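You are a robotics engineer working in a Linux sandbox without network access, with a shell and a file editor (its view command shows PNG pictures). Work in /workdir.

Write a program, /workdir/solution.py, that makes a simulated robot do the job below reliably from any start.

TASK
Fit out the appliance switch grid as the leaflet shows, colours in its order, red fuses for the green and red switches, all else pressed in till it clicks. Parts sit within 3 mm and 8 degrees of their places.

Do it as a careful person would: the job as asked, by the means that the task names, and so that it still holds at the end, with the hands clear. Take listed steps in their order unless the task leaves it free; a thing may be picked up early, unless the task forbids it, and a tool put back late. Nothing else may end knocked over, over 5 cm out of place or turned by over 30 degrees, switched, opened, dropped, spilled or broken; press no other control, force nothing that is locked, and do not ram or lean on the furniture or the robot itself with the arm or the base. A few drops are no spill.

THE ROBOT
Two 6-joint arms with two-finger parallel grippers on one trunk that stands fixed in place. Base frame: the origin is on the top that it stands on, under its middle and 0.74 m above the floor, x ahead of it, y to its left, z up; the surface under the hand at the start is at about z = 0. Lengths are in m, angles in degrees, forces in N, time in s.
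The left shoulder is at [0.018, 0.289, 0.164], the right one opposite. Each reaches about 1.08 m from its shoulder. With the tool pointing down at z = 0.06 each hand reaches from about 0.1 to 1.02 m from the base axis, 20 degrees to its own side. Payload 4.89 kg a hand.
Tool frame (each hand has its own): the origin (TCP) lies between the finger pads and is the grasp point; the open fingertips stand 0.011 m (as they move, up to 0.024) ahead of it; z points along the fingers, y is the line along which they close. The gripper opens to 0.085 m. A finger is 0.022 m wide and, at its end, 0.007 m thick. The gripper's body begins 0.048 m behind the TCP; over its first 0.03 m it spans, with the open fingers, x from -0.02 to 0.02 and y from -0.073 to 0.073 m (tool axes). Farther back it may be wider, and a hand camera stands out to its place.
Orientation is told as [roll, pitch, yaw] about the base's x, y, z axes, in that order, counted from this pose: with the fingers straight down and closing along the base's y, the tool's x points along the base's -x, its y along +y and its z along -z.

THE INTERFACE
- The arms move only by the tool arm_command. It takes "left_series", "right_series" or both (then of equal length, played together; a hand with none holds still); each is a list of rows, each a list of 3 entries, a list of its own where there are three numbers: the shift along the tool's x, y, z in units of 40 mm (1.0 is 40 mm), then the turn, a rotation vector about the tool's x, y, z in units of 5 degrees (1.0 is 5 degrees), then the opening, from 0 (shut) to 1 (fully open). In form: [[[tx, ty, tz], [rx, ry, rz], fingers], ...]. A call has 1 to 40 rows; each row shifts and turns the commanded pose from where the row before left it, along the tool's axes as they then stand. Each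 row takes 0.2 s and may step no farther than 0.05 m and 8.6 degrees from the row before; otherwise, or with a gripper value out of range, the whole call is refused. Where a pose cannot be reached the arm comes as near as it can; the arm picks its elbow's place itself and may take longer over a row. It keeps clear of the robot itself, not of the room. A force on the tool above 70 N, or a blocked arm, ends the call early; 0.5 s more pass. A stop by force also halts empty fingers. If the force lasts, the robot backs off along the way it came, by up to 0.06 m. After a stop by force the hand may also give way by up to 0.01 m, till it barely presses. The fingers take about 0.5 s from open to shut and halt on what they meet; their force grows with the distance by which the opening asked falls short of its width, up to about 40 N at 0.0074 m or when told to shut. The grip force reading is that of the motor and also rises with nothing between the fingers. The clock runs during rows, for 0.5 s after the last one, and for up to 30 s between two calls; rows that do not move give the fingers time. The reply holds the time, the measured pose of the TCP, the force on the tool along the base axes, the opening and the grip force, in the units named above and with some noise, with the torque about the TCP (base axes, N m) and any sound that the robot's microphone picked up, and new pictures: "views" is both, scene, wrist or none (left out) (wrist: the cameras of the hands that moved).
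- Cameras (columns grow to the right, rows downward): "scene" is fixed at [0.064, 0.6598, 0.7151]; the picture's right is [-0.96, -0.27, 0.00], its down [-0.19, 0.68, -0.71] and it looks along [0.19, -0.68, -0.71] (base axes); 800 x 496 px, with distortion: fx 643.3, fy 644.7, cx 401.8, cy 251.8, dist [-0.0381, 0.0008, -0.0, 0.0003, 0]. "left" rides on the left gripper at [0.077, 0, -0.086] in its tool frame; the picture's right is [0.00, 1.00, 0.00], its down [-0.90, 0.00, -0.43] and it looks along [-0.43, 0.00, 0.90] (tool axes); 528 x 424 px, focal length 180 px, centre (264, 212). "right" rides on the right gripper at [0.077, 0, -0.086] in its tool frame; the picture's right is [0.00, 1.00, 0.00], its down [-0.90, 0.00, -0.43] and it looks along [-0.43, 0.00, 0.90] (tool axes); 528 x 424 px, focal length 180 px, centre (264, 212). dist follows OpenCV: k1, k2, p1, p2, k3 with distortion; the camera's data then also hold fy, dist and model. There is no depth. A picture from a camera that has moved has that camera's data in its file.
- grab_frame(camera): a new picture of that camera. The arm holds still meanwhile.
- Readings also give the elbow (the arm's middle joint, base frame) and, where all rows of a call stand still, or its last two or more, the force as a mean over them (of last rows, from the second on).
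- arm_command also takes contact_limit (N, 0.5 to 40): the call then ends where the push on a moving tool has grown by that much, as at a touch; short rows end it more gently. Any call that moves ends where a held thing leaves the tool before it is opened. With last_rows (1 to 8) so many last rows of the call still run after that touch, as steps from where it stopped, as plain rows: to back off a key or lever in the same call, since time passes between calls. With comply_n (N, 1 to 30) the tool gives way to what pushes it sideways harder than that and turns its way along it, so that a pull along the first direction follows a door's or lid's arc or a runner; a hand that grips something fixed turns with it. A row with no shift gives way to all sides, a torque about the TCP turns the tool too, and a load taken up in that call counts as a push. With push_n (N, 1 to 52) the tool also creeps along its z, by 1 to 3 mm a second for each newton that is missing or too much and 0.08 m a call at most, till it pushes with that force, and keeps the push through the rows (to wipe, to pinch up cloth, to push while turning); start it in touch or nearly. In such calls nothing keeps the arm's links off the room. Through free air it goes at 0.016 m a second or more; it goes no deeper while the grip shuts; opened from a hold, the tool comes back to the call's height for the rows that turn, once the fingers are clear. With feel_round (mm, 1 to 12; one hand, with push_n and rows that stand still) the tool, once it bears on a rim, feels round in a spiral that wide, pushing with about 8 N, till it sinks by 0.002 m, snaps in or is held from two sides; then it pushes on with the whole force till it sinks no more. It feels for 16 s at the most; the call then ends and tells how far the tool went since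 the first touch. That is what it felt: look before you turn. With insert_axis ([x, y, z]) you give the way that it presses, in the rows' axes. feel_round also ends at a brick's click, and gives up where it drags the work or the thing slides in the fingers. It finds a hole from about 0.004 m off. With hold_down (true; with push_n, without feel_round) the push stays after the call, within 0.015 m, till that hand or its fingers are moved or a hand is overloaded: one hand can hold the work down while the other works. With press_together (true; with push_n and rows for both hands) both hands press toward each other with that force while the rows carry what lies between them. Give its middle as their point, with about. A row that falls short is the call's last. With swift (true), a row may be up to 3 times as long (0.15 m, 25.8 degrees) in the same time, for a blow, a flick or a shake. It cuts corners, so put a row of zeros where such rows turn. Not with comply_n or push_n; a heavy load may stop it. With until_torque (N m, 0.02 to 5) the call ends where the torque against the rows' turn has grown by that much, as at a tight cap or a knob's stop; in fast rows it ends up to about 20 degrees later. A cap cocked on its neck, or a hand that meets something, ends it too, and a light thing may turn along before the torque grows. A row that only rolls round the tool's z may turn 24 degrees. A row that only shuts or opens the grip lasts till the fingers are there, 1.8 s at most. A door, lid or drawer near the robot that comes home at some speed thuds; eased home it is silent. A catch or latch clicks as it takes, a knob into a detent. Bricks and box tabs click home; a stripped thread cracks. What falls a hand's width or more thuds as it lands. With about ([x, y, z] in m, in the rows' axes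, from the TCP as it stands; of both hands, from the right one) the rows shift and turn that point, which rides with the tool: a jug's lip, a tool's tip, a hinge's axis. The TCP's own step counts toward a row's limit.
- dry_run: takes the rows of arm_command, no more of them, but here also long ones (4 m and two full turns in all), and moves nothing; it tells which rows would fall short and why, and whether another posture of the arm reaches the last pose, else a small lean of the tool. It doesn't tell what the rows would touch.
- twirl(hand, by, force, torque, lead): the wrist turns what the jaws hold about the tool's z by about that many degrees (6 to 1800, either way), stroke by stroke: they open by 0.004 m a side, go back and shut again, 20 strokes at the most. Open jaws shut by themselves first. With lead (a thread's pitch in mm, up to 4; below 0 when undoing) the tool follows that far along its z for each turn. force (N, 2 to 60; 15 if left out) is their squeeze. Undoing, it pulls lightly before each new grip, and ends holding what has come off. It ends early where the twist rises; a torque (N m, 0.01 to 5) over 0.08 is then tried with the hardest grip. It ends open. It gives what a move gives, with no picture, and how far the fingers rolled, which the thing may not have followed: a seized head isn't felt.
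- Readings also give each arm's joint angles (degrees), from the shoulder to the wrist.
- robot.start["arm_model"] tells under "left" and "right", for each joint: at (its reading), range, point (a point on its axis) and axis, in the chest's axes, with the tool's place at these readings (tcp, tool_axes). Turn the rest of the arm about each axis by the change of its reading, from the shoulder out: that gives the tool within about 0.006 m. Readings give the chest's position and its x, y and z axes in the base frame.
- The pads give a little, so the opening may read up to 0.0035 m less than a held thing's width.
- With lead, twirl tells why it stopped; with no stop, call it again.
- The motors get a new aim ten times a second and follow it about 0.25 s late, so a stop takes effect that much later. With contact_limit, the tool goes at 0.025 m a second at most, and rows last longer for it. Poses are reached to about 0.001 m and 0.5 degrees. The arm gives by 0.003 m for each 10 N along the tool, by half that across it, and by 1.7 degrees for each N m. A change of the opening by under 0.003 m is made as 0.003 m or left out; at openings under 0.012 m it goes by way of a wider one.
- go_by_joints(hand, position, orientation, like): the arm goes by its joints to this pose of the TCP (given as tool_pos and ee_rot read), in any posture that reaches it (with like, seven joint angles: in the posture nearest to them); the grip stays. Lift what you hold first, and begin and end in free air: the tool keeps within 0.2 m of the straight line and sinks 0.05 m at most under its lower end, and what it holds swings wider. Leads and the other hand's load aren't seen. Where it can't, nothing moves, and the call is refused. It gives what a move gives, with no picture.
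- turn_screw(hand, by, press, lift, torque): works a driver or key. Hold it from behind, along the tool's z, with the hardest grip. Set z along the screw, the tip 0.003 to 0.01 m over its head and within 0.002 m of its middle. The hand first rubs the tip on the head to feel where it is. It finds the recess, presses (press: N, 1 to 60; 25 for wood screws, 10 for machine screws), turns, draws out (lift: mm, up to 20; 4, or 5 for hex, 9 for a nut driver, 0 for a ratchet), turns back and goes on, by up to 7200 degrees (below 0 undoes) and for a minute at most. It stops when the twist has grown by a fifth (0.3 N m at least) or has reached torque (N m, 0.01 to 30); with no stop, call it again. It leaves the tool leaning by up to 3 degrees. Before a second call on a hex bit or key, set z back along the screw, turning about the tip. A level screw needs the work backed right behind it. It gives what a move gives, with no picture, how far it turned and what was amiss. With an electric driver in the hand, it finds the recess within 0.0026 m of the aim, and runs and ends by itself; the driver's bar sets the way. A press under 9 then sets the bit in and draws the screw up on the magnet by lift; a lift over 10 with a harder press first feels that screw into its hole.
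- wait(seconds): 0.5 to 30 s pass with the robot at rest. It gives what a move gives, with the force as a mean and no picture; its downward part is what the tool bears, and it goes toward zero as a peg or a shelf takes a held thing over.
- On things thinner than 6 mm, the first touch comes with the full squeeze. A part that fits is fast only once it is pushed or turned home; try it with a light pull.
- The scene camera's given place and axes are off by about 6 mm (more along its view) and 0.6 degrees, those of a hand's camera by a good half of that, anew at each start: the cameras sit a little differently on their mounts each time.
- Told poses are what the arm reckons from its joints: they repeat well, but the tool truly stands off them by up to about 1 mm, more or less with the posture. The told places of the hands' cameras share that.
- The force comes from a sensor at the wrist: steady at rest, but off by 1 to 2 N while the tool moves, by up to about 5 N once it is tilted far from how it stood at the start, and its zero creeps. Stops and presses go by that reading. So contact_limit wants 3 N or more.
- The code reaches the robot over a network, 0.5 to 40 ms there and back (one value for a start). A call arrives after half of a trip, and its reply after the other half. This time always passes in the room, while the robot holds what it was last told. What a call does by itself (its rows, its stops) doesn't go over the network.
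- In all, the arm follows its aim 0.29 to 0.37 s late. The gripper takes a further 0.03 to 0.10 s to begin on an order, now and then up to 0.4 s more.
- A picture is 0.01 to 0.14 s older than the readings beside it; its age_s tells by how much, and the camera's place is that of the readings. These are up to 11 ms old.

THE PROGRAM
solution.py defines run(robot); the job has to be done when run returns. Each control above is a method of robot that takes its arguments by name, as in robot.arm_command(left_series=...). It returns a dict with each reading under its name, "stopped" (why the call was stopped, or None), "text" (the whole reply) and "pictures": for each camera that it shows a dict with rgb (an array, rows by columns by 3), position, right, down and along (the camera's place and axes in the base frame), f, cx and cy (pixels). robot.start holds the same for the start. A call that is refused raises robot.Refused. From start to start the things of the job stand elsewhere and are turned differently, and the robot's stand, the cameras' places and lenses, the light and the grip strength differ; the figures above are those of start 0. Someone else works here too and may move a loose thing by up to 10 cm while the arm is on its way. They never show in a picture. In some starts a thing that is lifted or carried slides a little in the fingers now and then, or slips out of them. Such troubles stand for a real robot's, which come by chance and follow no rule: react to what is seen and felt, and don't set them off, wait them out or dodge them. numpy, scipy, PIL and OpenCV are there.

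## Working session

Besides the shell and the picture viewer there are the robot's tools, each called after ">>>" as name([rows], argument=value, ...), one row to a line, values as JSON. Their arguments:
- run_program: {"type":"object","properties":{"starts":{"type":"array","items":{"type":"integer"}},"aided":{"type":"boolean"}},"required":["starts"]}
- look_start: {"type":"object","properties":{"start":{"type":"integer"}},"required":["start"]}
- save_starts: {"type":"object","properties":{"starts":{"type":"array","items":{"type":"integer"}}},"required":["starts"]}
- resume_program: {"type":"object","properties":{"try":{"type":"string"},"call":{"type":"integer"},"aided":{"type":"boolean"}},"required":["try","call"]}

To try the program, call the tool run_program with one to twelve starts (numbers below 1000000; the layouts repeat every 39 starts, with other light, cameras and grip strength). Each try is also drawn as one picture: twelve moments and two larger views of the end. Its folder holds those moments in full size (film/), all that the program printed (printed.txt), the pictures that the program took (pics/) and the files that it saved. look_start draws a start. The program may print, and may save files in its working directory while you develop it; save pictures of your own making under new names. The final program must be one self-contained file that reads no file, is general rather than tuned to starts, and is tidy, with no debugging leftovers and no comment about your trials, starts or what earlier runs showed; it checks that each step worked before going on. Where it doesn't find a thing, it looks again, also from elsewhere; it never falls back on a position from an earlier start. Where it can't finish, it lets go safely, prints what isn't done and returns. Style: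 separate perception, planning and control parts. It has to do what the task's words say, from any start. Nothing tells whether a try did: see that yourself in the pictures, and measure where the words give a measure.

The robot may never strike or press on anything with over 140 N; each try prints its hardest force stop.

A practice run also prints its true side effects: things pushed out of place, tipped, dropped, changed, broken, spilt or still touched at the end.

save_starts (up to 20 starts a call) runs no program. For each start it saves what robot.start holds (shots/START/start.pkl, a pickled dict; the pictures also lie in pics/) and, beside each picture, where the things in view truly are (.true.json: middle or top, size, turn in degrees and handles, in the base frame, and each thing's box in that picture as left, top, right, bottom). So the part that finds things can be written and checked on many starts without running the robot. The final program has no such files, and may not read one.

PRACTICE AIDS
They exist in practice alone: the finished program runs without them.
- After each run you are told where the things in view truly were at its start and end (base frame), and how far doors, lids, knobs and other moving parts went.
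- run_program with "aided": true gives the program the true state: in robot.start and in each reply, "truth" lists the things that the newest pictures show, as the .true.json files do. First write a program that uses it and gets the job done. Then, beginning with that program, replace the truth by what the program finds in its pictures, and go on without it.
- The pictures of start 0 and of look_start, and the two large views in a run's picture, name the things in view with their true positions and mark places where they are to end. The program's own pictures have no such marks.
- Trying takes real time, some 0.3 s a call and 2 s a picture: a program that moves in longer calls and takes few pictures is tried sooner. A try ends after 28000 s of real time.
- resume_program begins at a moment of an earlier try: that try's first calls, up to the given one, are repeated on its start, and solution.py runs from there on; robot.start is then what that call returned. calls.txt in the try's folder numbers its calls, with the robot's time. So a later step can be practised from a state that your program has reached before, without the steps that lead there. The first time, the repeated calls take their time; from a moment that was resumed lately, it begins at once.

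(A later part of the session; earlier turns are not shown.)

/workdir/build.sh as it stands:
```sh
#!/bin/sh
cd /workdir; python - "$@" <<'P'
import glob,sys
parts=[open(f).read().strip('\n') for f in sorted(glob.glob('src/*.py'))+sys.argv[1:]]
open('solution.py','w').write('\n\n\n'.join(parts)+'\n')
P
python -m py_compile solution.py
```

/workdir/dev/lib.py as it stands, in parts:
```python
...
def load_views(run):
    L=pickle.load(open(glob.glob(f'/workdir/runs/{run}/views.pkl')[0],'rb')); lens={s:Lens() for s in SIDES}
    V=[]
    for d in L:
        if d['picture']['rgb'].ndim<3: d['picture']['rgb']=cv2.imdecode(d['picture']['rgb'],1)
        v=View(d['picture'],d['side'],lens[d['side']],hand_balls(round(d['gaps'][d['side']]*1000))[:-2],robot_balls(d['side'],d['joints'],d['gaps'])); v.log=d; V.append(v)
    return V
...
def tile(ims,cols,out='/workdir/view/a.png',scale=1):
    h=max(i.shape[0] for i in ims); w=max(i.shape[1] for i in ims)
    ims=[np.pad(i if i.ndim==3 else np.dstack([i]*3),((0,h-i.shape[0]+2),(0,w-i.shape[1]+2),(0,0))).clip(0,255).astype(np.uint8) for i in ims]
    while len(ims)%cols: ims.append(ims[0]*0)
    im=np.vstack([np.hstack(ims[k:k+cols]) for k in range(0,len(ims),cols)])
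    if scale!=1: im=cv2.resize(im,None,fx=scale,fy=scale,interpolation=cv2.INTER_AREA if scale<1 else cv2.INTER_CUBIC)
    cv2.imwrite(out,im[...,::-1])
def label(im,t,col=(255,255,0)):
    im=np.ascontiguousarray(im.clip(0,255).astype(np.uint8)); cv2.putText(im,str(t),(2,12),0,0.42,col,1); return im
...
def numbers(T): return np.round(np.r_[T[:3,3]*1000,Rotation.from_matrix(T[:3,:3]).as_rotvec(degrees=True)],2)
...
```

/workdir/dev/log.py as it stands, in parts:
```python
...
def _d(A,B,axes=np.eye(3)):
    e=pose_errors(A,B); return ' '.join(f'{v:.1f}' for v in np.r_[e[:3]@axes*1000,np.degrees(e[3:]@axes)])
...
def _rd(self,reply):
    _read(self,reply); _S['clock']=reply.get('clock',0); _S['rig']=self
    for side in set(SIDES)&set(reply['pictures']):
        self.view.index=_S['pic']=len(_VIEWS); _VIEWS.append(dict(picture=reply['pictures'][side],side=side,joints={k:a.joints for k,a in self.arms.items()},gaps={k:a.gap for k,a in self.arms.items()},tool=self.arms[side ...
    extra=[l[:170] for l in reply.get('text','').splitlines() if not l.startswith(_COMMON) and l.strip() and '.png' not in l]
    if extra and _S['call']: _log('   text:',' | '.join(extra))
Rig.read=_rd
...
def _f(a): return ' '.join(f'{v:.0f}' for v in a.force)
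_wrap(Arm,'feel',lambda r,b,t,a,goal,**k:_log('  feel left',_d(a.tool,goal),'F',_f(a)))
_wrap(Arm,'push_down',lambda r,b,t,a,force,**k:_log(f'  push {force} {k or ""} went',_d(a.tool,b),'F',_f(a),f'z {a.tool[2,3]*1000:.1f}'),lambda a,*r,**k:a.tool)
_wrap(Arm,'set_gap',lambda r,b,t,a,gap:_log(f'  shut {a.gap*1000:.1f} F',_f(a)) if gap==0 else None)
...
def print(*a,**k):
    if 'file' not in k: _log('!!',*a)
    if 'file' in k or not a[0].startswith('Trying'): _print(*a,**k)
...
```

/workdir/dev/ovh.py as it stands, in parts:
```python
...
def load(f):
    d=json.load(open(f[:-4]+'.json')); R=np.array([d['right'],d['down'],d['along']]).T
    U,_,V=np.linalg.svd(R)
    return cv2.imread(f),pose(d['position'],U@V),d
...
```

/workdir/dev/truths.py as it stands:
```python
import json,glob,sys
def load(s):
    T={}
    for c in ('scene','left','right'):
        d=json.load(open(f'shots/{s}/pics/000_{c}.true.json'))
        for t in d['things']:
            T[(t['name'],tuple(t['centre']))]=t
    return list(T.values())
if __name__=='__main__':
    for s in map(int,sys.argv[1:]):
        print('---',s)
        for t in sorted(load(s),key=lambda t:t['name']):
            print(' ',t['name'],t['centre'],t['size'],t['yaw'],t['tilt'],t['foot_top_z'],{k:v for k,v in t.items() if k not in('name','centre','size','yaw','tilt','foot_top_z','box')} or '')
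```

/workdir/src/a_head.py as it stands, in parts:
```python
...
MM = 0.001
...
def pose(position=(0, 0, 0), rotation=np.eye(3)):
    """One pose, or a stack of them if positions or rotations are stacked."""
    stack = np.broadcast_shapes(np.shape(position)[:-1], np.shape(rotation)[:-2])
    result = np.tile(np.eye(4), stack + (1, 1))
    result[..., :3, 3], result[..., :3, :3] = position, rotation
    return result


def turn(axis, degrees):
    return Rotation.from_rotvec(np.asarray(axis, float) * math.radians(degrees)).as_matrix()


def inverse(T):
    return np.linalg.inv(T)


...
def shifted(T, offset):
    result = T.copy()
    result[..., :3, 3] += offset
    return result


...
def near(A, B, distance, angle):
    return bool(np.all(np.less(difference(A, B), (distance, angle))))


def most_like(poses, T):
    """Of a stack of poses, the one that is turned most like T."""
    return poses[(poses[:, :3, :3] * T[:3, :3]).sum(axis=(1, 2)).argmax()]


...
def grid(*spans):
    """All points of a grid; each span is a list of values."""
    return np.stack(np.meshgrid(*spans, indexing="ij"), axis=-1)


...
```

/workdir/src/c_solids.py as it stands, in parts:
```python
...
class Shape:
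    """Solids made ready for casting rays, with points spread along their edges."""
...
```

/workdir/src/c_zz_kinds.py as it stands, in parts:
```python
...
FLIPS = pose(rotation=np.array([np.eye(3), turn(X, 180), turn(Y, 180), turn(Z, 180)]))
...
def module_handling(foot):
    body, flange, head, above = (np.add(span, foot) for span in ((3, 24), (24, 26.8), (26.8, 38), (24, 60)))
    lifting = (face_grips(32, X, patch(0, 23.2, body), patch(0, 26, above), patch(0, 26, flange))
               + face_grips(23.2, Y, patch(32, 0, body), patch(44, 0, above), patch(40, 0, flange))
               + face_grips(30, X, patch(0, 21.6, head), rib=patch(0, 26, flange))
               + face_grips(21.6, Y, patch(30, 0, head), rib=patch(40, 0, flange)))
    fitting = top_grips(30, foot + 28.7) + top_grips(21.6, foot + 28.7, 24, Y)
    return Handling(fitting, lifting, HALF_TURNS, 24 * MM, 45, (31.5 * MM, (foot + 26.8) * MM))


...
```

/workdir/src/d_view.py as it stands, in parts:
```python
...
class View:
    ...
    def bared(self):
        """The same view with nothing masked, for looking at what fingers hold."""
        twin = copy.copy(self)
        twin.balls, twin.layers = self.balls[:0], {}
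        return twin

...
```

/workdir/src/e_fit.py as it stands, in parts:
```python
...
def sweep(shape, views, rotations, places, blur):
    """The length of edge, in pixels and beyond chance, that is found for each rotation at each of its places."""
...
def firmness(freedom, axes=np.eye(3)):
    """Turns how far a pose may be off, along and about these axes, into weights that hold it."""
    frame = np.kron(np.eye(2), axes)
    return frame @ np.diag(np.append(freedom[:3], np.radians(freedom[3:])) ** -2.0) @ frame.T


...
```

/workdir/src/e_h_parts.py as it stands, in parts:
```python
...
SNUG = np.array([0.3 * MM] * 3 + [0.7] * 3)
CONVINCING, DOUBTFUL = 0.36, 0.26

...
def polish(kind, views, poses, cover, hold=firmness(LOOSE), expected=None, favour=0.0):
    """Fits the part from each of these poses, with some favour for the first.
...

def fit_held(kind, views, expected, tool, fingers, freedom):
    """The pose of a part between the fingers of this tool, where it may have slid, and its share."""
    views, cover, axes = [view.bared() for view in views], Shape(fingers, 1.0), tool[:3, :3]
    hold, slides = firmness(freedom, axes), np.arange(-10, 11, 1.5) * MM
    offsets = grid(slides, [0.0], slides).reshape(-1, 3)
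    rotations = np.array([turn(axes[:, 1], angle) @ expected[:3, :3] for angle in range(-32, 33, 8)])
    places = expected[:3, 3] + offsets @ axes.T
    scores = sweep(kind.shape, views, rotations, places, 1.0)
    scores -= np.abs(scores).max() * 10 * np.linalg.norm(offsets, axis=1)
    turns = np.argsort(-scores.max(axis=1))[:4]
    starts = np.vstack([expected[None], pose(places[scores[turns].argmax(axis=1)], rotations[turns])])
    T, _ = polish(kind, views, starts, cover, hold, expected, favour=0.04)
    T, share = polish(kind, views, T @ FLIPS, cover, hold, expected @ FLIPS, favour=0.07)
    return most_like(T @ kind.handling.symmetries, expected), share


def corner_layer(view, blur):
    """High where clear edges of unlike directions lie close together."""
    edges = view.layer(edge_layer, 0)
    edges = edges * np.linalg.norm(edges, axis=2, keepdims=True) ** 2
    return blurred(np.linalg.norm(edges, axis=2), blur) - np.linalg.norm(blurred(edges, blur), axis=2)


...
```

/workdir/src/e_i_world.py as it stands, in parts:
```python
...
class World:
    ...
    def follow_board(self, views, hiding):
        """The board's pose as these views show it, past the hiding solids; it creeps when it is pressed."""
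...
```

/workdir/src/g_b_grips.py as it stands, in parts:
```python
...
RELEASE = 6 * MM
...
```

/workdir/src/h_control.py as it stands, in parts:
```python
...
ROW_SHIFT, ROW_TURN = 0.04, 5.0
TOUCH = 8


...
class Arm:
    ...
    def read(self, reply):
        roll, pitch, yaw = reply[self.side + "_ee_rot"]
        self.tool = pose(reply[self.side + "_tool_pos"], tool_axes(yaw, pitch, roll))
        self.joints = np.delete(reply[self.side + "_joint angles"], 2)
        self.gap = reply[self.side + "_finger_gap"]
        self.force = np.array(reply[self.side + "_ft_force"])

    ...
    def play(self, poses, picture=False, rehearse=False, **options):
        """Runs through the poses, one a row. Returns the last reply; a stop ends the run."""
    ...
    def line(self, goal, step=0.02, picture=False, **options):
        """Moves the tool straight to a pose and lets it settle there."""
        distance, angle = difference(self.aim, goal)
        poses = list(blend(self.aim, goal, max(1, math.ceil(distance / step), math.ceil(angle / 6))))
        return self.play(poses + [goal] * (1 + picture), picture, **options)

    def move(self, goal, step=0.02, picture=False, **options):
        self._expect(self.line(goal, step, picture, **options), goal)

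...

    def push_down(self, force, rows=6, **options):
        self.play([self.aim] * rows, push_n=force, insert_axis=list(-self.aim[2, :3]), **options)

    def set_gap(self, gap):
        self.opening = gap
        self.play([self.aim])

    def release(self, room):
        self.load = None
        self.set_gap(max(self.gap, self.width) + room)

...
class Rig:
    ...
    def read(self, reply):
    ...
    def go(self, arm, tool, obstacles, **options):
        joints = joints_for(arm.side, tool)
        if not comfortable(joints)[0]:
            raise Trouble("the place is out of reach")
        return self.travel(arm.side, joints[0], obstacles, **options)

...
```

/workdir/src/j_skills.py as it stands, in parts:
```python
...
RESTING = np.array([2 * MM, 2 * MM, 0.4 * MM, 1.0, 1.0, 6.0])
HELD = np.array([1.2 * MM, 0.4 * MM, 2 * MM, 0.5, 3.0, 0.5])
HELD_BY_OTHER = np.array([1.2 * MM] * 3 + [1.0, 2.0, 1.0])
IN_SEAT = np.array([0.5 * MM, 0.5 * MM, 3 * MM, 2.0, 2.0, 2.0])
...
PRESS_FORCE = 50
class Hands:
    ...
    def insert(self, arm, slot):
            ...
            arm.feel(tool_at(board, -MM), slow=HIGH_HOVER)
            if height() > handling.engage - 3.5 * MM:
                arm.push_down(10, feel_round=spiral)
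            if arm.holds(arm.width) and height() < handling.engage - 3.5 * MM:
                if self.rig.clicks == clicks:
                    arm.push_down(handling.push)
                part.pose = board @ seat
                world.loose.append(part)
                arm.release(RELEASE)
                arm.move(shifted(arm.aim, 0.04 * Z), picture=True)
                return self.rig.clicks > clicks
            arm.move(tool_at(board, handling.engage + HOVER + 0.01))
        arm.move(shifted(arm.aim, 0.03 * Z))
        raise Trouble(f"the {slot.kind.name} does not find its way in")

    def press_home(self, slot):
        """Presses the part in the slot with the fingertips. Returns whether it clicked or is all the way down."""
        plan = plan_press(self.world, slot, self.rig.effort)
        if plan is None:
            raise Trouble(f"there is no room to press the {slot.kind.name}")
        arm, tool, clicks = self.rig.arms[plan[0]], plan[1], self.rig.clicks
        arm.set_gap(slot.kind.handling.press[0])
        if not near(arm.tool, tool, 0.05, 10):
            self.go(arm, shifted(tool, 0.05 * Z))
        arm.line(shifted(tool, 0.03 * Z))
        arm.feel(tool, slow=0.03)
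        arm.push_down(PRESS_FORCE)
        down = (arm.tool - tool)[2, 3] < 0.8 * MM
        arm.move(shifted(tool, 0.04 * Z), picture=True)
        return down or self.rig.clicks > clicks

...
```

```bash
cd /workdir && ls runs/017_start92; cut -c1-230 runs/017_start92/log.txt | head -70
```

```text
calls.txt
events.pkl
film
film.png
log.txt
pics
printed.txt
solution.py
views.pkl
[94 160s 172r p44] update 33 views [ 0.1  -0.38] [0.54 0.4 ] 26s lost [] new []
[94 160s 172r p44] PICK blue switch right at 245.1 226.3 34.9 -0.7 -0.2 -0.4 w 30.0 open 44.0 merit 53 tilt 1
[99 199s 198r p45]   confirm blue switch 0.58 d -0.1 -0.4 0.0 0.2 0.0 0.1
[101 203s 202r p45]   feel left -0.9 0.4 -0.2 -0.2 -0.0 0.3 F -0 -0 0
[102 205s 204r p45]   shut 29.9 F 0 -0 -0
[103 207s 208r p46]   fit_held blue switch 0.63 d -1.1 0.3 1.1 0.1 -0.7 -0.0
[103 207s 208r p46] INSERT blue switch right -48.0 42.0 46.0  grasp -0.7 0.3 32.1 -126.8 126.9 -0.7
[105 210s 211r p47]   fit_held blue switch 0.49 d 0.2 -0.1 0.2 -0.1 2.7 -0.0
[106 211s 214r p48]   fit_held blue switch 0.51 d -0.4 -0.2 0.3 -0.0 -1.7 -0.0
[106 211s 214r p48]   board d -0.0 -0.4 -0.0 0.0 0.1 -0.0 
[108 215s 223r p48]    text: stopped in row 11 (right hand): the force on the tool changed by as much as was asked; the commanded pose now lies on the row's line, as far along as the tool got
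[108 215s 223r p48]   feel left -0.3 0.3 13.1 -0.1 -0.1 0.1 F 0 -1 -4
[109 217s 227r p48]    text: heard: snap
[109 217s 227r p48]   push 45  went 0.3 0.6 -13.5 0.3 -0.1 -0.0 F -7 -9 39 z 77.2
[111 220s 232r p49] !! Trying again: the arm fell short
[111 220s 233r p49] PICK green switch right at 156.9 123.2 13.7 85.7 -14.3 -14.7 w 32.0 open 39.0 merit 34 tilt 3
[114 224s 237r p50]   confirm green switch 0.51 d -0.2 -0.1 -0.0 0.2 -0.0 -0.0
[116 229s 240r p50]   feel left 0.2 0.6 0.2 -0.2 0.1 0.1 F -0 -0 1
[117 230s 241r p50]   shut 31.9 F 0 -0 1
[118 232s 243r p51]   fit_held green switch 0.58 d -0.5 -0.1 0.3 -0.0 -0.7 0.1
[118 232s 243r p51] HANDOVER from right
[120 239s 253r p52]   fit_held green switch 0.58 d -1.5 -0.1 -0.0 -0.0 0.4 0.0
[123 244s 259r p53]   fit_held green switch 0.46 d 0.4 0.2 -0.2 -0.0 0.2 0.0
[125 248s 264r p53]   feel left -0.3 0.3 0.1 0.3 -0.0 0.2 F 0 -1 2
[126 249s 265r p53]   shut 29.9 F 0 -1 3
[128 251s 268r p53] INSERT green switch left -48.0 14.0 46.0  grasp -0.2 0.0 31.4 127.3 -127.3 -0.0
[132 260s 279r p54]   fit_held green switch 0.49 d -0.5 -0.0 0.0 0.0 -0.8 -0.0
[133 262s 282r p55]   fit_held green switch 0.48 d 0.3 -0.0 0.2 -0.0 0.9 0.0
[133 262s 282r p55]   board d 0.4 0.5 0.5 -0.0 -0.0 0.1 
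[135 265s 290r p55]    text: stopped in row 10 (left hand): the force on the tool changed by as much as was asked; the commanded pose now lies on the row's line, as far along as the tool got
[135 265s 290r p55]   feel left -0.5 -0.5 14.8 0.1 0.1 -0.1 F -0 -0 0
[136 267s 294r p55]    text: heard: snap
[136 267s 294r p55]   push 45  went 0.3 -0.1 -15.2 -0.2 -0.0 0.0 F -7 4 38 z 76.7
[138 270s 298r p56] !! Trying again: the arm fell short
[138 270s 298r p56] PICK yellow switch right at 245.1 272.5 34.6 0.6 0.0 -0.6 w 30.0 open 44.0 merit 52 tilt 1
[143 280s 306r p57]   confirm yellow switch 0.65 d -0.3 -0.4 -0.0 0.2 -0.2 0.7
[145 285s 309r p57]   feel left -0.4 -0.3 0.7 -0.2 -0.4 -0.0 F -0 -1 -0
[146 286s 312r p57]   shut 29.9 F -0 -1 3
[147 288s 315r p58]   fit_held yellow switch 0.59 d -0.9 0.3 0.8 0.1 0.1 -0.0
[147 288s 315r p58] INSERT yellow switch right -48.0 -14.0 46.0 grasp -1.0 0.3 32.8 -127.2 127.3 0.3
[149 291s 319r p59]   fit_held yellow switch 0.56 d -0.2 -0.0 0.0 0.0 -0.9 -0.0
[150 293s 322r p60]   fit_held yellow switch 0.45 d 0.2 -0.0 0.1 0.0 1.7 -0.0
[150 293s 322r p60]   board d -0.4 -0.2 0.0 -0.0 0.1 -0.0 
[152 297s 330r p60]    text: stopped in row 10 (right hand): the force on the tool changed by as much as was asked; the commanded pose now lies on the row's line, as far along as the tool got
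[152 297s 330r p60]   feel left -0.0 0.4 15.2 0.0 -0.2 0.1 F 0 -0 -0
[153 299s 334r p60]    text: heard: snap
[153 299s 334r p60]   push 45  went 0.1 0.1 -15.2 -0.0 0.1 0.0 F -6 -8 38 z 78.1
[155 302s 339r p61] !! Trying again: the arm fell short
[155 302s 339r p61] PICK red switch right at 245.2 180.6 34.5 -0.0 -0.4 -0.1 w 30.0 open 44.0 merit 53 tilt 0
[158 306s 342r p62]   confirm red switch 0.54 d -0.1 -0.7 0.0 0.1 0.1 0.1
[160 310s 346r p62]   feel left 0.0 -0.4 -0.0 -0.1 -0.0 0.1 F 0 -1 0
[161 311s 347r p62]   shut 29.9 F -0 -1 0
[162 313s 350r p63]   fit_held red switch 0.62 d -0.6 0.3 0.9 0.1 -0.6 0.0
[162 313s 350r p63] INSERT red switch right -48.0 -42.0 46.0 grasp -1.2 0.3 32.0 -127.0 126.9 -0.5
[164 316s 354r p64]   fit_held red switch 0.53 d -0.4 -0.0 -0.1 -0.1 -0.7 0.0
[165 318s 357r p65]   fit_held red switch 0.53 d 0.0 0.0 0.2 -0.0 1.2 -0.0
[165 318s 357r p65]   board d -0.0 0.1 -0.2 0.0 0.1 0.0 
[167 322s 366r p65]    text: stopped in row 10 (right hand): the force on the tool changed by as much as was asked; the commanded pose now lies on the row's line, as far along as the tool got
[167 322s 366r p65]   feel left 0.2 -0.0 14.8 0.0 0.1 -0.1 F 0 -0 -2
[168 323s 370r p65]    text: heard: snap
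[168 323s 370r p65]   push 45  went -0.3 0.2 -14.5 0.1 -0.1 0.0 F -7 -9 39 z 77.3
[170 327s 374r p66] !! Trying again: the arm fell short
[170 327s 374r p66] PRESS
[175 334s 380r p66]   feel left -0.3 -0.3 0.3 -0.1 0.1 -0.1 F 0 -1 1
[176 337s 387r p66]   push 50  went 1.4 0.8 -1.7 0.4 0.1 0.0 F -5 -10 48 z 73.5
[177 338s 392r p67] !! Trying again: the arm fell short
[177 338s 392r p67] PRESS
[179 340s 399r p67]    text: stopped in row 3 (right hand): the held thing left the tool; the commanded pose is now the measured one
[180 344s 402r p67]   feel left -0.0 -0.4 0.2 0.2 0.0 -0.1 F 0 -0 0
[181 346s 406r p67]   push 50  went 0.8 0.5 -1.7 -0.1 0.0 0.0 F -8 -12 50 z 73.4
```

```bash
cd /workdir && cut -c1-200 runs/017_start92/log.txt | sed -n 71,100p; cd dev; python - <<'E'
from lib import *
V=load_views('017_start92')
for i in (48,49,55,56,61,66,67,68,69): print(i,V[i].side,numbers(V[i].log['tool']),V[i].log['gaps'],numbers(inverse(V[i].log['tool'])@V[i].tool))
tile([label(V[i].rgb[:300,60:470],i) for i in (48,49,67,68)],2)
E
```

```text
[182 348s 410r p68] !! Trying again: the arm fell short
[182 348s 410r p68] PRESS
[184 350s 417r p68]    text: stopped in row 3 (right hand): the held thing left the tool; the commanded pose is now the measured one
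[185 354s 420r p68]   feel left -0.5 -0.0 0.2 -0.2 0.1 -0.1 F -0 -1 -0
[186 356s 425r p68]   push 50  went 1.2 0.6 -1.6 0.3 -0.2 0.0 F -5 -9 51 z 73.5
[187 358s 430r p69]    text: stopped in row 5 (right hand): the held thing left the tool; the commanded pose is now the measured one
[187 358s 430r p69] !! Trying again: stopped in row 5 (right hand): the held thing left the tool; the commanded pose is now the measured one
[187 358s 430r p69] PRESS
[190 362s 441r p69]    text: stopped in row 6 (right hand): the force on the tool changed by as much as was asked; the commanded pose now lies on the row's line, as far along as the tool got
[190 362s 441r p69]   feel left -1.6 0.9 23.8 0.2 0.4 0.7 F -3 0 -3
[191 364s 446r p69]   push 50  went 0.0 0.6 -10.7 -0.2 1.4 -0.5 F -13 -1 45 z 88.0
[192 365s 452r p70] !! Trying again: the arm fell short
[192 365s 452r p70] PRESS
[197 371s 466r p70]    text: stopped in row 4 (right hand): the force on the tool changed by as much as was asked; the commanded pose now lies on the row's line, as far along as the tool got
[197 371s 466r p70]   feel left 0.9 0.5 28.2 0.2 -0.2 0.1 F -0 -1 1
[198 373s 472r p70]   push 50  went 1.6 0.1 -3.4 0.8 -0.9 -0.5 F -3 -13 48 z 99.7
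[199 374s 475r p71] !! Trying again: the arm fell short
[199 374s 475r p71] PRESS
[202 378s 484r p71]    text: stopped in row 3 (right hand): the force on the tool changed by as much as was asked; the commanded pose now lies on the row's line, as far along as the tool got
[202 378s 484r p71]   feel left -0.9 0.1 24.9 -0.1 0.7 0.3 F -0 -1 -1
[203 380s 489r p71]   push 50  went -0.4 0.4 -3.1 -0.3 0.5 -0.1 F -6 -9 48 z 96.7
[204 381s 492r p72] !! Trying again: the arm fell short
[204 381s 492r p72] PRESS
[207 384s 503r p72]    text: stopped in row 5 (right hand): the force on the tool changed by as much as was asked; the commanded pose now lies on the row's line, as far along as the tool got
[207 384s 503r p72]   feel left 0.3 0.4 24.3 0.1 0.0 0.1 F 0 4 1
[208 386s 509r p72]   push 50  went -1.0 -1.1 -5.3 -0.1 1.4 0.2 F -12 -9 48 z 93.9
[209 388s 513r p73] !! Trying again: the arm fell short
[209 388s 513r p73] PRESS
[212 391s 520r p73]    text: stopped in row 6 (right hand): the force on the tool changed by as much as was asked; the commanded pose now lies on the row's line, as far along as the tool got
[212 391s 520r p73]   feel left -0.3 0.4 23.7 0.1 -0.2 0.0 F -0 -1 2
48 right [ 241.6    49.6   111.6  -126.32  126.32    2.32] {'left': 0.0851, 'right': 0.0299} [ 0.49 -0.07  0.08  0.06  0.03 -0.05]
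49 right [ 242.2    49.8   101.2   127.18 -127.18   -0.67] {'left': 0.0851, 'right': 0.0356} [ 0.3   0.3  -0.08  0.1   0.07 -0.04]
55 left [ 242.2    23.4   110.6  -126.88 -126.88   -0.66] {'left': 0.0299, 'right': 0.0436} [ 0.15 -0.06 -0.36 -0.14 -0.07 -0.06]
56 left [242.4   24.3  102.6  127.28 127.28  -0.44] {'left': 0.0356, 'right': 0.0436} [ 0.   -0.11 -0.26 -0.15  0.   -0.04]
61 right [ 242.5    -5.7   104.2  -127.04  126.81    1.22] {'left': 0.0356, 'right': 0.0356} [ 1.02  0.36  0.01  0.13  0.11 -0.09]
66 right [ 242.5   -34.    103.    127.18 -127.18   -0.  ] {'left': 0.0356, 'right': 0.0356} [ 0.33  0.36 -0.09  0.07  0.05 -0.08]
67 right [ 240.5    51.1    94.8   127.13 -127.13    0.55] {'left': 0.0356, 'right': 0.0299} [ 0.57  0.12  0.3   0.05  0.04 -0.04]
68 right [ 241.4    22.5    93.    127.73 -126.62    0.  ] {'left': 0.0356, 'right': 0.0308} [ 0.54  0.38 -0.18  0.13  0.06 -0.04]
69 right [ 240.9    -5.5    93.1   127.08 -127.08    0.22] {'left': 0.0356, 'right': 0.0304} [ 0.51  0.24 -0.05  0.12  0.04 -0.05]
```

View /workdir/view/a.png

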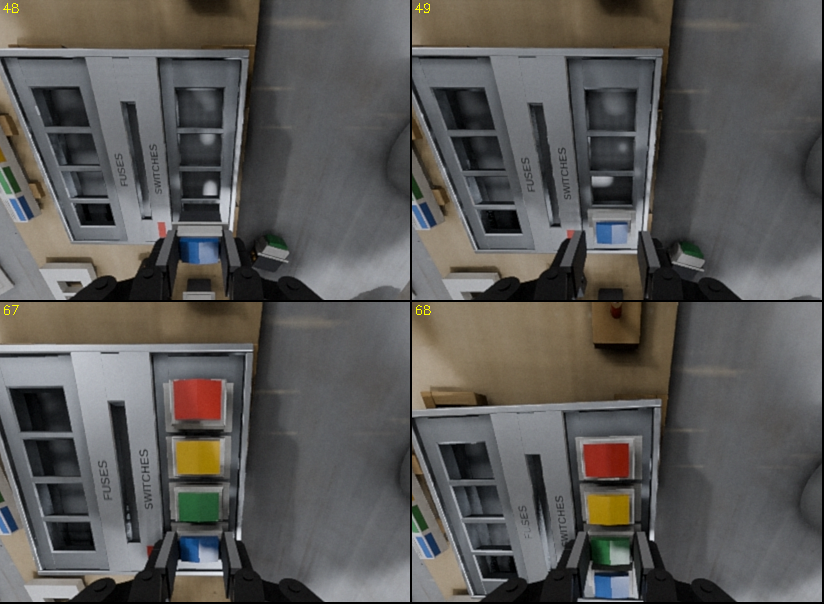

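```bash
cd /workdir && cat > dev/ed.py <<'E'
def sub(p,*pairs):
    p='/workdir/'+p; s=open(p).read()
    for a,b in pairs:
        assert s.count(a)==1,(p,a,s.count(a))
        s=s.replace(a,b)
    open(p,'w').write(s)
def between(p,a,b,new):
    p='/workdir/'+p; s=open(p).read(); i=s.index(a); j=s.index(b,i+1) if b else len(s); open(p,'w').write(s[:i]+new+s[j:])
E
cd dev && python - <<'E'
from ed import *
between('src/h_control.py','    def push_down','    def set_gap','''    def push_down(self, force, rows=6, **options):
        """Pushes and then takes the load off again. Returns the tool's pose under the load."""
        self.play([self.aim] * rows, push_n=force, insert_axis=list(-self.aim[2, :3]), **options)
        loaded = self.tool
        if self.force[2] > 3:
            self.line(shifted(self.aim, GIVE * self.force[2] * Z), step=0.006)
        return loaded

''')
sub('src/h_control.py',("TOUCH = 8\n","TOUCH, GIVE = 8, 0.35 * MM\n"),
("        self.set_gap(max(self.gap, self.width) + room)","        self.set_gap(self.gap + room)"))
sub('src/c_zz_kinds.py',("(31.5 * MM, (foot","(33 * MM, (foot"))
between('src/e_h_parts.py','def fit_held(','def corner_layer','''def fit_held(kind, views, expected, tool, fingers, doubt):
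    """The pose of a part between the fingers of this tool, and its share.

    It is taken to be within doubt of the expected pose, unless the views show clearly that it has slid."""
    views, cover, axes = [view.bared() for view in views], Shape(fingers, 1.0), tool[:3, :3]
    firm, slack, slides = firmness(doubt, axes), firmness(doubt + SLIDING, axes), np.arange(-10, 11, 1.5) * MM
    offsets = grid(slides, [0.0], slides).reshape(-1, 3)
    rotations = np.array([turn(axes[:, 1], angle) @ expected[:3, :3] for angle in range(-32, 33, 8)])
    places = expected[:3, 3] + offsets @ axes.T
    scores = sweep(kind.shape, views, rotations, places, 1.0)
    scores -= np.abs(scores).max() * 10 * np.linalg.norm(offsets, axis=1)
    turns = np.argsort(-scores.max(axis=1))[:4]
    starts = np.vstack([expected[None], pose(places[scores[turns].argmax(axis=1)], rotations[turns])])
    slid, slid_share = polish(kind, views, starts, cover, slack, expected, favour=0.03)
    stayed, stayed_share = polish(kind, views, expected[None], cover, firm)
    T = slid if slid_share > 1.08 * stayed_share + 0.02 else stayed
    T, share = polish(kind, views, T @ FLIPS, cover, firm / 0.3 ** 2, favour=0.07)
    return most_like(T @ kind.handling.symmetries, expected), share


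''')
sub('src/e_h_parts.py',("CONVINCING, DOUBTFUL =","SLIDING = np.array([1.5 * MM, 0, 3 * MM, 0, 6.0, 0])\nCONVINCING, DOUBTFUL ="))
sub('src/j_skills.py',("HELD = np.array([1.2 * MM, 0.4 * MM, 2 * MM, 0.5, 3.0, 0.5])","HELD = np.array([0.6 * MM, 0.4 * MM, 0.6 * MM, 0.3, 0.5, 0.3])"),
("[1.2 * MM] * 3 + [1.0, 2.0, 1.0]","[1.0 * MM] * 3 + [0.7] * 3"),
("""                arm.release(RELEASE)
                arm.move(shifted(arm.aim, 0.04 * Z), picture=True)
""","""                arm.release(RELEASE)
                arm.line(shifted(arm.aim, 0.04 * Z), picture=True)
"""),
("""        arm.push_down(PRESS_FORCE)
        down = (arm.tool - tool)[2, 3] < 0.8 * MM
        arm.move(shifted(tool, 0.04 * Z), picture=True)
""","""        down = (arm.push_down(PRESS_FORCE) - tool)[2, 3] < 0
        if arm.opening > 0:
            arm.release(RELEASE)
        arm.line(shifted(tool, 0.04 * Z), picture=True)
"""),
("""        if not near(arm.tool, tool, 0.05, 10):
            self.go(arm, shifted(tool, 0.05 * Z))
        arm.line(shifted(tool, 0.03 * Z))
""","""        if not near(arm.tool, shifted(tool, 0.04 * Z), 0.02, 10):
            self.go(arm, shifted(tool, 0.04 * Z), picture=True)
            self.world.follow_board([self.rig.view], [])
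            tool = self.world.board @ inverse(board) @ tool
        arm.line(shifted(tool, 0.025 * Z))
"""),
("        arm, tool, clicks = self.rig.arms[plan[0]], plan[1], self.rig.clicks\n","        arm, tool, board, clicks = self.rig.arms[plan[0]], plan[1], self.world.board, self.rig.clicks\n"))
sub('dev/log.py',("_d(a.tool,b),'F',_f(a),f'z {a.tool[2,3]*1000:.1f}')","_d(r,b),'F',_f(a),f'z {r[2,3]*1000:.1f} {a.tool[2,3]*1000:.1f}')"),
("    if extra and _S['call']:","    extra=[l.replace('the force on the tool changed by as much as was asked','touch').split('; the commanded')[0] for l in extra]\n    if extra and _S['call']:"))
E
cd .. && ./build.sh dev/log.py
```

```text
(no output)
```

>>> run_program(starts=[92,93])

```text
start 92: the program ran to its end; ended at 639 s after 335 calls; force stops 1, the hardest at 85 N; side effects: none; picture: runs/018_start92/film.png
truly, at the start (base frame, m): blue fridge switch middle [0.245, 0.227, 0.034], turned -90.0 degrees; fuse holder middle [0.297, 0.146, 0.024], turned 13.0 degrees; fuse cap middle [0.458, 0.037, 0.021], turned -4.0 degrees; green hood switch middle [0.157, 0.124, 0.013], turned 72.0 degrees; fuse holder middle [0.308, 0.206, 0.024], turned 21.0 degrees; fuse cap middle [0.203, 0.123, 0.021], turned 89.0 degrees; yellow washer switch middle [0.245, 0.273, 0.034], turned -90.0 degrees; fuse holder middle [0.18, 0.192, 0.019], turned -115.0 degrees; fuse cap middle [0.286, -0.202, 0.021], turned 92.0 degrees; red hob switch middle [0.245, 0.181, 0.034], turned -90.0 degrees; fuse holder middle [0.344, 0.276, 0.024], turned -69.0 degrees; fuse cap middle [0.272, -0.244, 0.021], turned 71.0 degrees; cover plate middle [0.41, 0.21, 0.024], turned -90.0 degrees; cover plate middle [0.41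, -0.19, 0.024], turned -90.0 degrees; name strip middle [0.42, 0.01, 0.025], turned -90.0 degrees; switch grid leaflet middle [0.626, -0.009, 0.133], turned -87.0 degrees
truly, at the end (base frame, m): blue fridge switch middle [0.243, 0.051, 0.046], turned -90.0 degrees; fuse holder middle [0.339, 0.023, 0.043], turned 90.0 degrees; fuse cap middle [0.458, 0.037, 0.021], turned -4.0 degrees; green hood switch middle [0.243, 0.023, 0.046], turned -90.0 degrees; fuse holder middle [0.339, 0.051, 0.043], turned 90.0 degrees; fuse cap middle [0.203, 0.123, 0.021], turned 89.0 degrees; yellow washer switch middle [0.243, -0.005, 0.046], turned -90.0 degrees; fuse holder middle [0.339, -0.033, 0.043], turned 89.0 degrees; fuse cap middle [0.286, -0.202, 0.021], turned 92.0 degrees; red hob switch middle [0.243, -0.033, 0.046], turned -90.0 degrees; fuse holder middle [0.339, -0.005, 0.043], turned 90.0 degrees; fuse cap middle [0.272, -0.244, 0.021], turned 71.0 degrees; cover plate middle [0.339, 0.009, 0.056], turned -90.0 degrees; cover plate middle [0.243, 0.01, 0.057], turned -90.0 degrees; name strip middle [0.42, 0.01, 0.025], turned -90.0 degrees
Stopping: the cover plate could not be fitted
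Not fitted: cover plate, brown fuse, red fuse, brown fuse, red fuse, fuse cap, fuse cap, fuse cap, fuse cap, name strip

start 93: the program ran to its end; ended at 1892 s after 1012 calls; force stops 0; side effects: none; picture: runs/018_start93/film.png
truly, at the start (base frame, m): brown fuse middle [0.24, -0.157, 0.025], turned -90.0 degrees; red fuse middle [0.24, -0.115, 0.025], turned -90.0 degrees; brown fuse middle [0.24, -0.199, 0.025], turned -90.0 degrees; blue fridge switch middle [0.163, 0.094, 0.013], turned 58.0 degrees; fuse holder middle [0.21, 0.186, 0.024], turned 100.0 degrees; fuse cap middle [0.174, -0.024, 0.009], turned -166.0 degrees; green hood switch middle [0.479, 0.019, 0.017], turned 0.0 degrees; fuse holder middle [0.315, 0.134, 0.024], turned 66.0 degrees; fuse cap middle [0.455, -0.078, 0.021], turned 162.0 degrees; yellow washer switch middle [0.234, 0.293, 0.025], turned -157.0 degrees; fuse holder middle [0.476, 0.188, 0.019], turned -10.0 degrees; fuse cap middle [0.317, -0.199, 0.021], turned 86.0 degrees; red hob switch middle [0.252, 0.125, 0.025], turned -114.0 degrees; fuse holder middle [0.304, 0.296, 0.024], turned -54.0 degrees; fuse cap middle [0.476, -0.216, 0.008], turned -91.0 degrees; cover plate middle [0.41, 0.21, 0.024], turned -90.0 degrees
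truly, at the end (base frame, m): brown fuse middle [0.24, -0.157, 0.025], turned -90.0 degrees; red fuse middle [0.24, -0.115, 0.025], turned -90.0 degrees; brown fuse middle [0.24, -0.199, 0.025], turned -90.0 degrees; red fuse middle [0.24, -0.241, 0.025], turned -90.0 degrees; blue fridge switch middle [0.243, 0.052, 0.046], turned -90.0 degrees; fuse holder middle [0.21, 0.186, 0.024], turned 100.0 degrees; fuse cap middle [0.174, -0.024, 0.009], turned -166.0 degrees; green hood switch middle [0.243, 0.024, 0.046], turned 90.0 degrees; fuse holder middle [0.315, 0.135, 0.024], turned 66.0 degrees; fuse cap middle [0.455, -0.078, 0.021], turned 162.0 degrees; yellow washer switch middle [0.234, 0.293, 0.025], turned -157.0 degrees; fuse holder middle [0.477, 0.188, 0.019], turned -10.0 degrees; fuse cap middle [0.317, -0.199, 0.021], turned 86.0 degrees; red hob switch middle [0.252, 0.125, 0.025], turned -114.0 degrees; fuse holder middle [0.304, 0.296, 0.024], turned -54.0 degrees; fuse cap middle [0.476, -0.216, 0.008], turned -91.0 degrees
Stopping: the yellow switch could not be fitted
Not fitted: yellow switch, red switch, fuse holder, fuse holder, fuse holder, fuse holder, cover plate, cover plate, brown fuse, red fuse, brown fuse, red fuse, fuse cap, fuse cap, fuse cap, fuse cap, name strip
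```

```bash
cd /workdir && awk '/PICK cover/{f=1} f' runs/018_start92/log.txt | cut -c1-170 | head -64; echo; grep -n "!!\|update\|confirm\|PICK" runs/018_start93/log.txt | cut -c1-200 | head -24
```

```text
[290 561s 733r p92] PICK cover plate right at 410.1 -190.4 24.9 0.2 -0.1 -179.9 w 58.2 open 72.2 merit 53 tilt 0
[293 565s 736r p93]   confirm cover plate 0.88 d 0.1 -0.4 0.1 0.0 -0.1 -0.0
[295 570s 739r p93]   feel left 0.3 -0.1 -0.1 0.0 0.2 -0.1 F 0 -1 0
[296 571s 742r p93]   shut 58.1 F -0 -1 -0
[297 574s 745r p94]   fit_held cover plate 0.72 d -0.1 -0.0 -0.2 -0.0 -0.2 -0.1
[297 574s 745r p94] INSERT cover plate right -48.0 0.0 56.0 0 grasp -0.1 -0.0 17.2 127.3 127.1 0.2
[299 576s 749r p95]   fit_held cover plate 0.76 d 0.2 0.5 -0.1 -0.0 0.1 0.0
[300 578s 751r p96]   fit_held cover plate 0.79 d -0.0 -0.3 0.0 -0.0 0.1 -0.1
[300 578s 752r p96]   board d 0.6 -0.0 0.9 -0.0 -0.1 0.1 
[302 582s 758r p96]    text: stopped in row 9 (right hand): touch
[302 582s 758r p96]   feel left -0.1 0.0 2.7 0.0 0.1 0.2 F 0 -0 1
[304 585s 765r p96]   push 12  went 0.2 0.1 -0.1 0.0 0.0 0.0 F 0 -1 1 z 75.6 75.7
[306 588s 769r p97]   clicked False
[306 588s 769r p97]   board d -0.3 -0.1 0.8 -0.0 0.1 -0.0 
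[306 588s 769r p97]   confirm cover plate 0.89 d 0.1 -0.0 2.1 0.0 0.2 0.2
[306 588s 769r p97] PRESS
[306 588s 769r p97] !! Trying again: there is no room to press the cover plate
[306 588s 769r p97] PICK cover plate left at 410.1 209.4 25.0 0.0 -0.3 -179.9 w 58.2 open 72.2 merit 53 tilt 0
[311 598s 778r p98]   confirm cover plate 0.79 d 0.2 0.8 0.3 -0.0 -0.0 0.1
[313 603s 781r p98]   feel left 0.3 0.9 0.4 -0.1 0.3 0.0 F 0 -0 0
[314 604s 784r p98]   shut 58.1 F -0 -0 0
[315 607s 787r p99]   fit_held cover plate 0.70 d -0.0 -0.1 -0.1 -0.1 0.1 -0.0
[315 607s 787r p99] INSERT cover plate left 48.0 0.0 56.0 0. grasp -0.8 -0.1 17.6 127.2 -127.2 -0.1
[317 610s 791r p100]   fit_held cover plate 0.61 d -0.1 -0.0 -0.1 -0.0 0.1 -0.0
[318 611s 794r p101]   fit_held cover plate 0.57 d -0.2 0.2 0.1 -0.0 -0.1 0.1
[318 611s 794r p101]   board d -0.2 0.3 0.1 0.0 0.1 0.1 
[320 614s 798r p101]    text: stopped in row 5 (left hand): touch
[320 614s 798r p101]   feel left 0.0 -0.2 13.3 -0.1 0.1 0.1 F 0 -0 0
[321 618s 807r p101]    text: the left tool went since the first touch: [0.0, 0.0006, -0.0097] | stopped in row 6 (left hand): it sank and bears again, or is held from tw
[321 618s 807r p101]   push 10 {'feel_round': 3} went 0.2 0.6 -9.6 0.0 0.0 0.0 F 0 -0 2 z 76.3 76.3
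[323 621s 815r p101]   push 12  went 0.4 -0.2 -0.1 0.0 0.0 0.0 F -0 0 4 z 76.2 76.3
[325 624s 818r p102]   clicked False
[325 624s 818r p102]   board d 0.2 0.1 0.2 -0.1 0.2 -0.1 
[325 624s 818r p102]   confirm cover plate 0.72 d 0.5 0.2 2.5 0.2 -0.7 0.2
[325 624s 818r p102] PRESS
[328 629s 822r p102]   feel left -0.1 0.0 0.5 0.3 -0.2 0.2 F 0 0 2
[329 631s 827r p102]    text: heard: snap | stopped in row 6 (left hand): the force on the tool passed its limit at 85 N (the readings are from after the stop)
[329 631s 827r p102]   push 50  went 0.2 0.0 -0.1 -0.2 0.4 -0.1 F 2 -0 1 z 84.8 84.8
[331 634s 832r p103]   pressed True
[331 634s 832r p103] PRESS
[331 634s 832r p103] !! Trying again: there is no room to press the cover plate
[331 634s 832r p103] PRESS
[331 634s 832r p103] !! Trying again: there is no room to press the cover plate
[331 634s 832r p103] PRESS
[331 634s 832r p103] !! Trying again: there is no room to press the cover plate
[331 634s 832r p103] PRESS
[331 634s 832r p103] !! Trying again: there is no room to press the cover plate
[331 634s 832r p103] PRESS
[331 634s 832r p103] !! Trying again: there is no room to press the cover plate
[331 634s 832r p103] PRESS
[331 634s 832r p103] !! Trying again: there is no room to press the cover plate
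[331 634s 832r p103] PRESS
[331 634s 832r p103] !! Trying again: there is no room to press the cover plate
[331 634s 832r p103] !! Stopping: the cover plate could not be fitted
[335 639s 837r p103] !! Not fitted: cover plate, brown fuse, red fuse, brown fuse, red fuse, fuse cap, fuse cap, fuse cap, fuse cap, name strip

1:[94 162s 174r p44] update 33 views [ 0.1  -0.38] [0.53 0.4 ] 38s lost [] new []
2:[94 162s 174r p44] PICK blue switch right at 163.3 94.5 14.1 -30.6 -106.0 112.2 w 32.0 open 46.0 merit 37 tilt 3
3:[99 202s 199r p45]   confirm blue switch 0.56 d -0.1 -0.3 -0.0 0.2 -0.2 -0.2
22:[124 250s 260r p51]   confirm blue switch 0.47 d -0.1 0.2 -0.1 -0.6 -0.0 -0.2
23:[124 250s 261r p51] PICK green switch left at 479.8 19.4 17.7 91.0 59.8 29.8 w 32.0 open 46.0 merit 39 tilt 11
24:[127 255s 265r p52]   confirm green switch 0.54 d 0.1 -0.4 0.0 -0.0 -0.3 0.0
43:[152 299s 322r p58]   confirm green switch 0.48 d -0.0 0.0 0.5 0.5 0.0 -0.1
44:[152 299s 323r p58] PICK yellow switch right at 235.1 293.1 25.6 -75.7 50.0 -52.7 w 32.0 open 46.0 merit 38 tilt 3
45:[155 304s 327r p59]   confirm yellow switch 0.00 d -0.3 -0.1 -0.0 -0.0 0.1 -0.2
46:[155 304s 327r p59] !! Trying again: the yellow switch is not where it was
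48:[179 348s 365r p70] update 11 views [0.11 0.16] [0.37 0.42] 2s lost [] new [('yellow switch', '235.0 293.2 25.2 -75.6 50.4 -52.6')]
49:[179 348s 366r p70] PICK red switch right at 252.4 125.8 26.0 22.6 110.8 117.5 w 32.0 open 46.0 merit 39 tilt 3
50:[184 361s 375r p71]   confirm red switch 0.00 d 0.0 0.1 -0.0 0.1 -0.1 -0.1
51:[184 361s 375r p71] !! Trying again: the red switch is not where it was
53:[208 401s 411r p82] update 11 views [ 0.12 -0.  ] [0.38 0.26] 2s lost [] new [('red switch', '252.4 125.6 25.8 23.0 111.3 116.9')]
54:[208 401s 412r p82] PICK yellow switch right at 235.0 293.2 25.2 -75.6 50.4 -52.6 w 32.0 open 46.0 merit 38 tilt 3
55:[213 414s 422r p83]   confirm yellow switch 0.00 d 0.0 0.1 -0.0 -0.1 -0.1 -0.1
56:[213 414s 422r p83] !! Trying again: the yellow switch is not where it was
58:[237 458s 461r p94] update 11 views [0.1  0.16] [0.36 0.42] 2s lost [] new [('yellow switch', '235.0 293.4 25.1 -75.7 50.5 -52.5')]
59:[237 458s 462r p94] PICK red switch right at 252.4 125.6 25.8 23.0 111.3 116.9 w 32.0 open 46.0 merit 39 tilt 3
60:[242 471s 471r p95]   confirm red switch 0.00 d -0.1 0.3 -0.0 0.1 -0.1 -0.2
61:[242 471s 471r p95] !! Trying again: the red switch is not where it was
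63:[266 512s 508r p106] update 11 views [ 0.12 -0.  ] [0.38 0.26] 3s lost [] new [('red switch', '252.5 125.7 25.9 -85.8 17.7 -19.1')]
64:[266 512s 509r p106] PICK yellow switch right at 235.0 293.4 25.1 -75.7 50.5 -52.5 w 32.0 open 46.0 merit 38 tilt 3
```

```bash
cd /workdir && grep -h "push\|feel left.*[0-9][0-9]\.[0-9] \|snap\|board\|confirm" runs/018_start92/log.txt | sed 's/^\[[^]]*\]//' | head -44 | cut -c1-90; grep -h fit_held runs/018_start92/log.txt | sed 's/^\[[^]]*\] *fit_held//' | awk '{printf "%s |",$0} NR%2==0{print ""}' | head -20
```

```text
   confirm blue switch 0.55 d 0.1 -0.8 -0.0 0.3 0.0 0.9
   board d 0.0 -0.9 -0.1 -0.1 0.2 -0.0 
   feel left -0.6 0.4 14.2 0.5 -0.2 0.2 F 1 0 -3
    text: heard: snap
   push 45  went 0.4 0.0 -14.1 -0.4 -0.0 0.0 F -1 1 5 z 77.2 77.2
   board d 0.3 0.2 0.4 -0.0 0.1 0.0 
   confirm blue switch 0.42 d -0.1 0.1 0.4 0.3 -0.2 0.2
   confirm green switch 0.48 d -0.0 0.1 0.0 0.5 -0.2 0.2
   board d -0.0 0.3 0.3 0.0 -0.0 0.1 
   feel left 0.1 -0.2 15.1 -0.1 -0.1 -0.3 F -0 0 0
    text: heard: snap
   push 45  went 0.0 -0.1 -15.1 -0.1 0.0 0.1 F -0 0 5 z 75.7 75.8
   board d 0.4 0.5 0.5 0.0 0.0 -0.1 
   confirm green switch 0.42 d -0.1 0.1 0.0 0.3 -0.4 0.2
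   confirm yellow switch 0.62 d 0.2 -0.1 -0.0 0.4 -0.1 0.4
   board d -0.3 -0.5 -0.1 -0.0 0.2 -0.1 
   feel left -0.2 0.1 15.7 -0.1 -0.1 -0.1 F -0 -0 0
    text: heard: snap
   push 45  went 0.3 0.1 -15.1 0.1 -0.0 0.0 F -2 -3 4 z 78.0 78.0
   board d 0.2 -0.1 0.0 -0.1 0.2 -0.0 
   confirm yellow switch 0.00 d -0.0 -0.0 0.5 0.1 -0.0 0.1
   confirm red switch 0.57 d 0.1 -0.4 0.0 0.0 0.1 0.6
   board d -0.1 0.2 -0.2 -0.0 0.1 -0.0 
   feel left 0.6 0.3 14.2 -0.0 0.2 0.0 F 0 1 -2
    text: heard: snap
   push 45  went -0.7 -0.3 -13.9 0.2 -0.0 -0.0 F -1 2 4 z 77.4 77.4
   board d -0.4 -0.2 0.2 -0.0 0.0 0.1 
   confirm red switch 0.00 d 0.0 -0.1 0.1 0.0 -0.0 -0.2
   confirm fuse holder 0.44 d 0.5 0.3 0.0 -0.0 -0.0 0.4
   board d 0.5 -0.4 0.2 0.0 0.1 0.2 
   feel left -0.2 1.1 14.7 0.3 -0.1 0.1 F 0 -0 -0
    text: heard: snap
   push 45  went 0.2 0.4 -15.0 -0.0 0.1 0.0 F -2 1 9 z 76.4 76.5
   board d -0.0 -0.5 0.1 0.0 0.1 -0.2 
   confirm fuse holder 0.60 d -0.0 0.1 0.4 -0.7 -0.1 0.0
   confirm fuse holder 0.40 d 0.5 0.3 0.0 -0.1 0.1 -0.1
   board d -0.1 0.4 0.1 0.0 0.1 -0.0 
   feel left -0.0 1.3 14.1 0.1 -0.0 -0.2 F -0 0 0
    text: heard: snap
   push 45  went -0.1 -0.1 -14.2 0.0 0.0 0.0 F -1 2 6 z 75.3 75.4
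   board d 0.2 -0.4 0.1 0.0 0.1 0.0 
   confirm fuse holder 0.59 d 0.0 0.2 1.0 -0.1 0.1 -0.5
   confirm fuse holder 0.49 d 0.2 0.0 0.0 -0.1 -0.0 0.0
   board d -0.2 0.6 -0.1 0.0 0.0 -0.1 
 blue switch 0.60 d -0.4 0.3 0.3 0.1 -0.3 -0.0 | blue switch 0.59 d -0.6 0.1 0.7 0.0 -2.5 -0.0 |
 blue switch 0.48 d 0.3 0.0 0.1 0.0 0.3 0.0 | green switch 0.58 d -0.4 0.1 0.3 0.0 -0.1 0.0 |
 green switch 0.61 d -1.3 -0.3 -0.3 0.0 0.0 -0.0 | green switch 0.44 d 0.1 0.3 0.2 0.0 -0.2 0.1 |
 green switch 0.48 d 0.1 0.1 0.0 0.0 -0.1 -0.0 | green switch 0.46 d -0.4 -0.1 -0.1 -0.0 -0.2 -0.0 |
 yellow switch 0.58 d -0.3 0.4 0.2 0.1 -0.1 -0.0 | yellow switch 0.57 d 0.0 0.1 0.2 0.0 -0.2 -0.0 |
 yellow switch 0.41 d 0.2 -0.3 0.1 -0.0 0.1 -0.0 | red switch 0.61 d -0.9 0.5 -0.1 0.0 -0.2 0.0 |
 red switch 0.50 d -0.6 0.1 0.8 -0.0 -1.1 0.0 | red switch 0.50 d 0.4 -0.2 0.2 -0.0 0.3 -0.0 |
 fuse holder 0.35 d -0.1 0.2 0.2 -0.0 -0.2 0.0 | fuse holder 0.46 d -0.4 0.1 -0.1 -0.0 -0.1 0.0 |
 fuse holder 0.78 d -0.1 -0.1 -0.2 0.0 0.0 0.0 | fuse holder 0.71 d -0.1 0.3 0.2 0.1 -0.3 -0.0 |
 fuse holder 0.53 d -0.1 -0.0 -0.1 0.0 0.0 -0.0 | fuse holder 0.39 d -0.2 0.0 0.0 -0.0 -0.2 -0.0 |
 fuse holder 0.44 d -0.3 -0.0 -0.1 -0.0 0.0 0.0 | fuse holder 0.58 d -0.2 -0.3 0.1 0.1 -0.1 0.0 |
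 fuse holder 0.72 d -0.2 0.2 0.0 0.0 -0.1 0.0 | fuse holder 0.56 d 0.0 0.1 -0.0 0.0 0.2 0.0 |
 fuse holder 0.43 d -0.2 0.0 0.1 -0.0 -0.2 0.0 | fuse holder 0.47 d -0.3 -0.2 -0.0 -0.0 0.0 -0.0 |
 fuse holder 0.62 d -0.2 0.2 0.1 0.0 -0.1 0.1 | fuse holder 0.63 d -0.4 0.1 -0.1 0.0 -0.0 -0.0 |
 fuse holder 0.59 d 0.5 0.1 0.1 0.0 0.1 0.0 | fuse holder 0.49 d -0.9 0.1 0.9 -0.1 -4.8 0.1 |
 fuse holder 0.39 d -0.2 -0.1 -0.1 -0.1 0.1 0.1 | fuse holder 0.49 d -0.1 0.3 0.3 -0.5 -0.0 -0.1 |
 fuse holder 0.56 d -0.6 0.4 -0.2 0.0 -0.1 0.1 | fuse holder 0.62 d 0.2 -0.1 -0.1 -0.0 0.2 0.1 |
 cover plate 0.72 d -0.1 -0.0 -0.2 -0.0 -0.2 -0.1 | cover plate 0.76 d 0.2 0.5 -0.1 -0.0 0.1 0.0 |
 cover plate 0.79 d -0.0 -0.3 0.0 -0.0 0.1 -0.1 | cover plate 0.70 d -0.0 -0.1 -0.1 -0.1 0.1 -0.0 |
 cover plate 0.61 d -0.1 -0.0 -0.1 -0.0 0.1 -0.0 | cover plate 0.57 d -0.2 0.2 0.1 -0.0 -0.1 0.1 |
```

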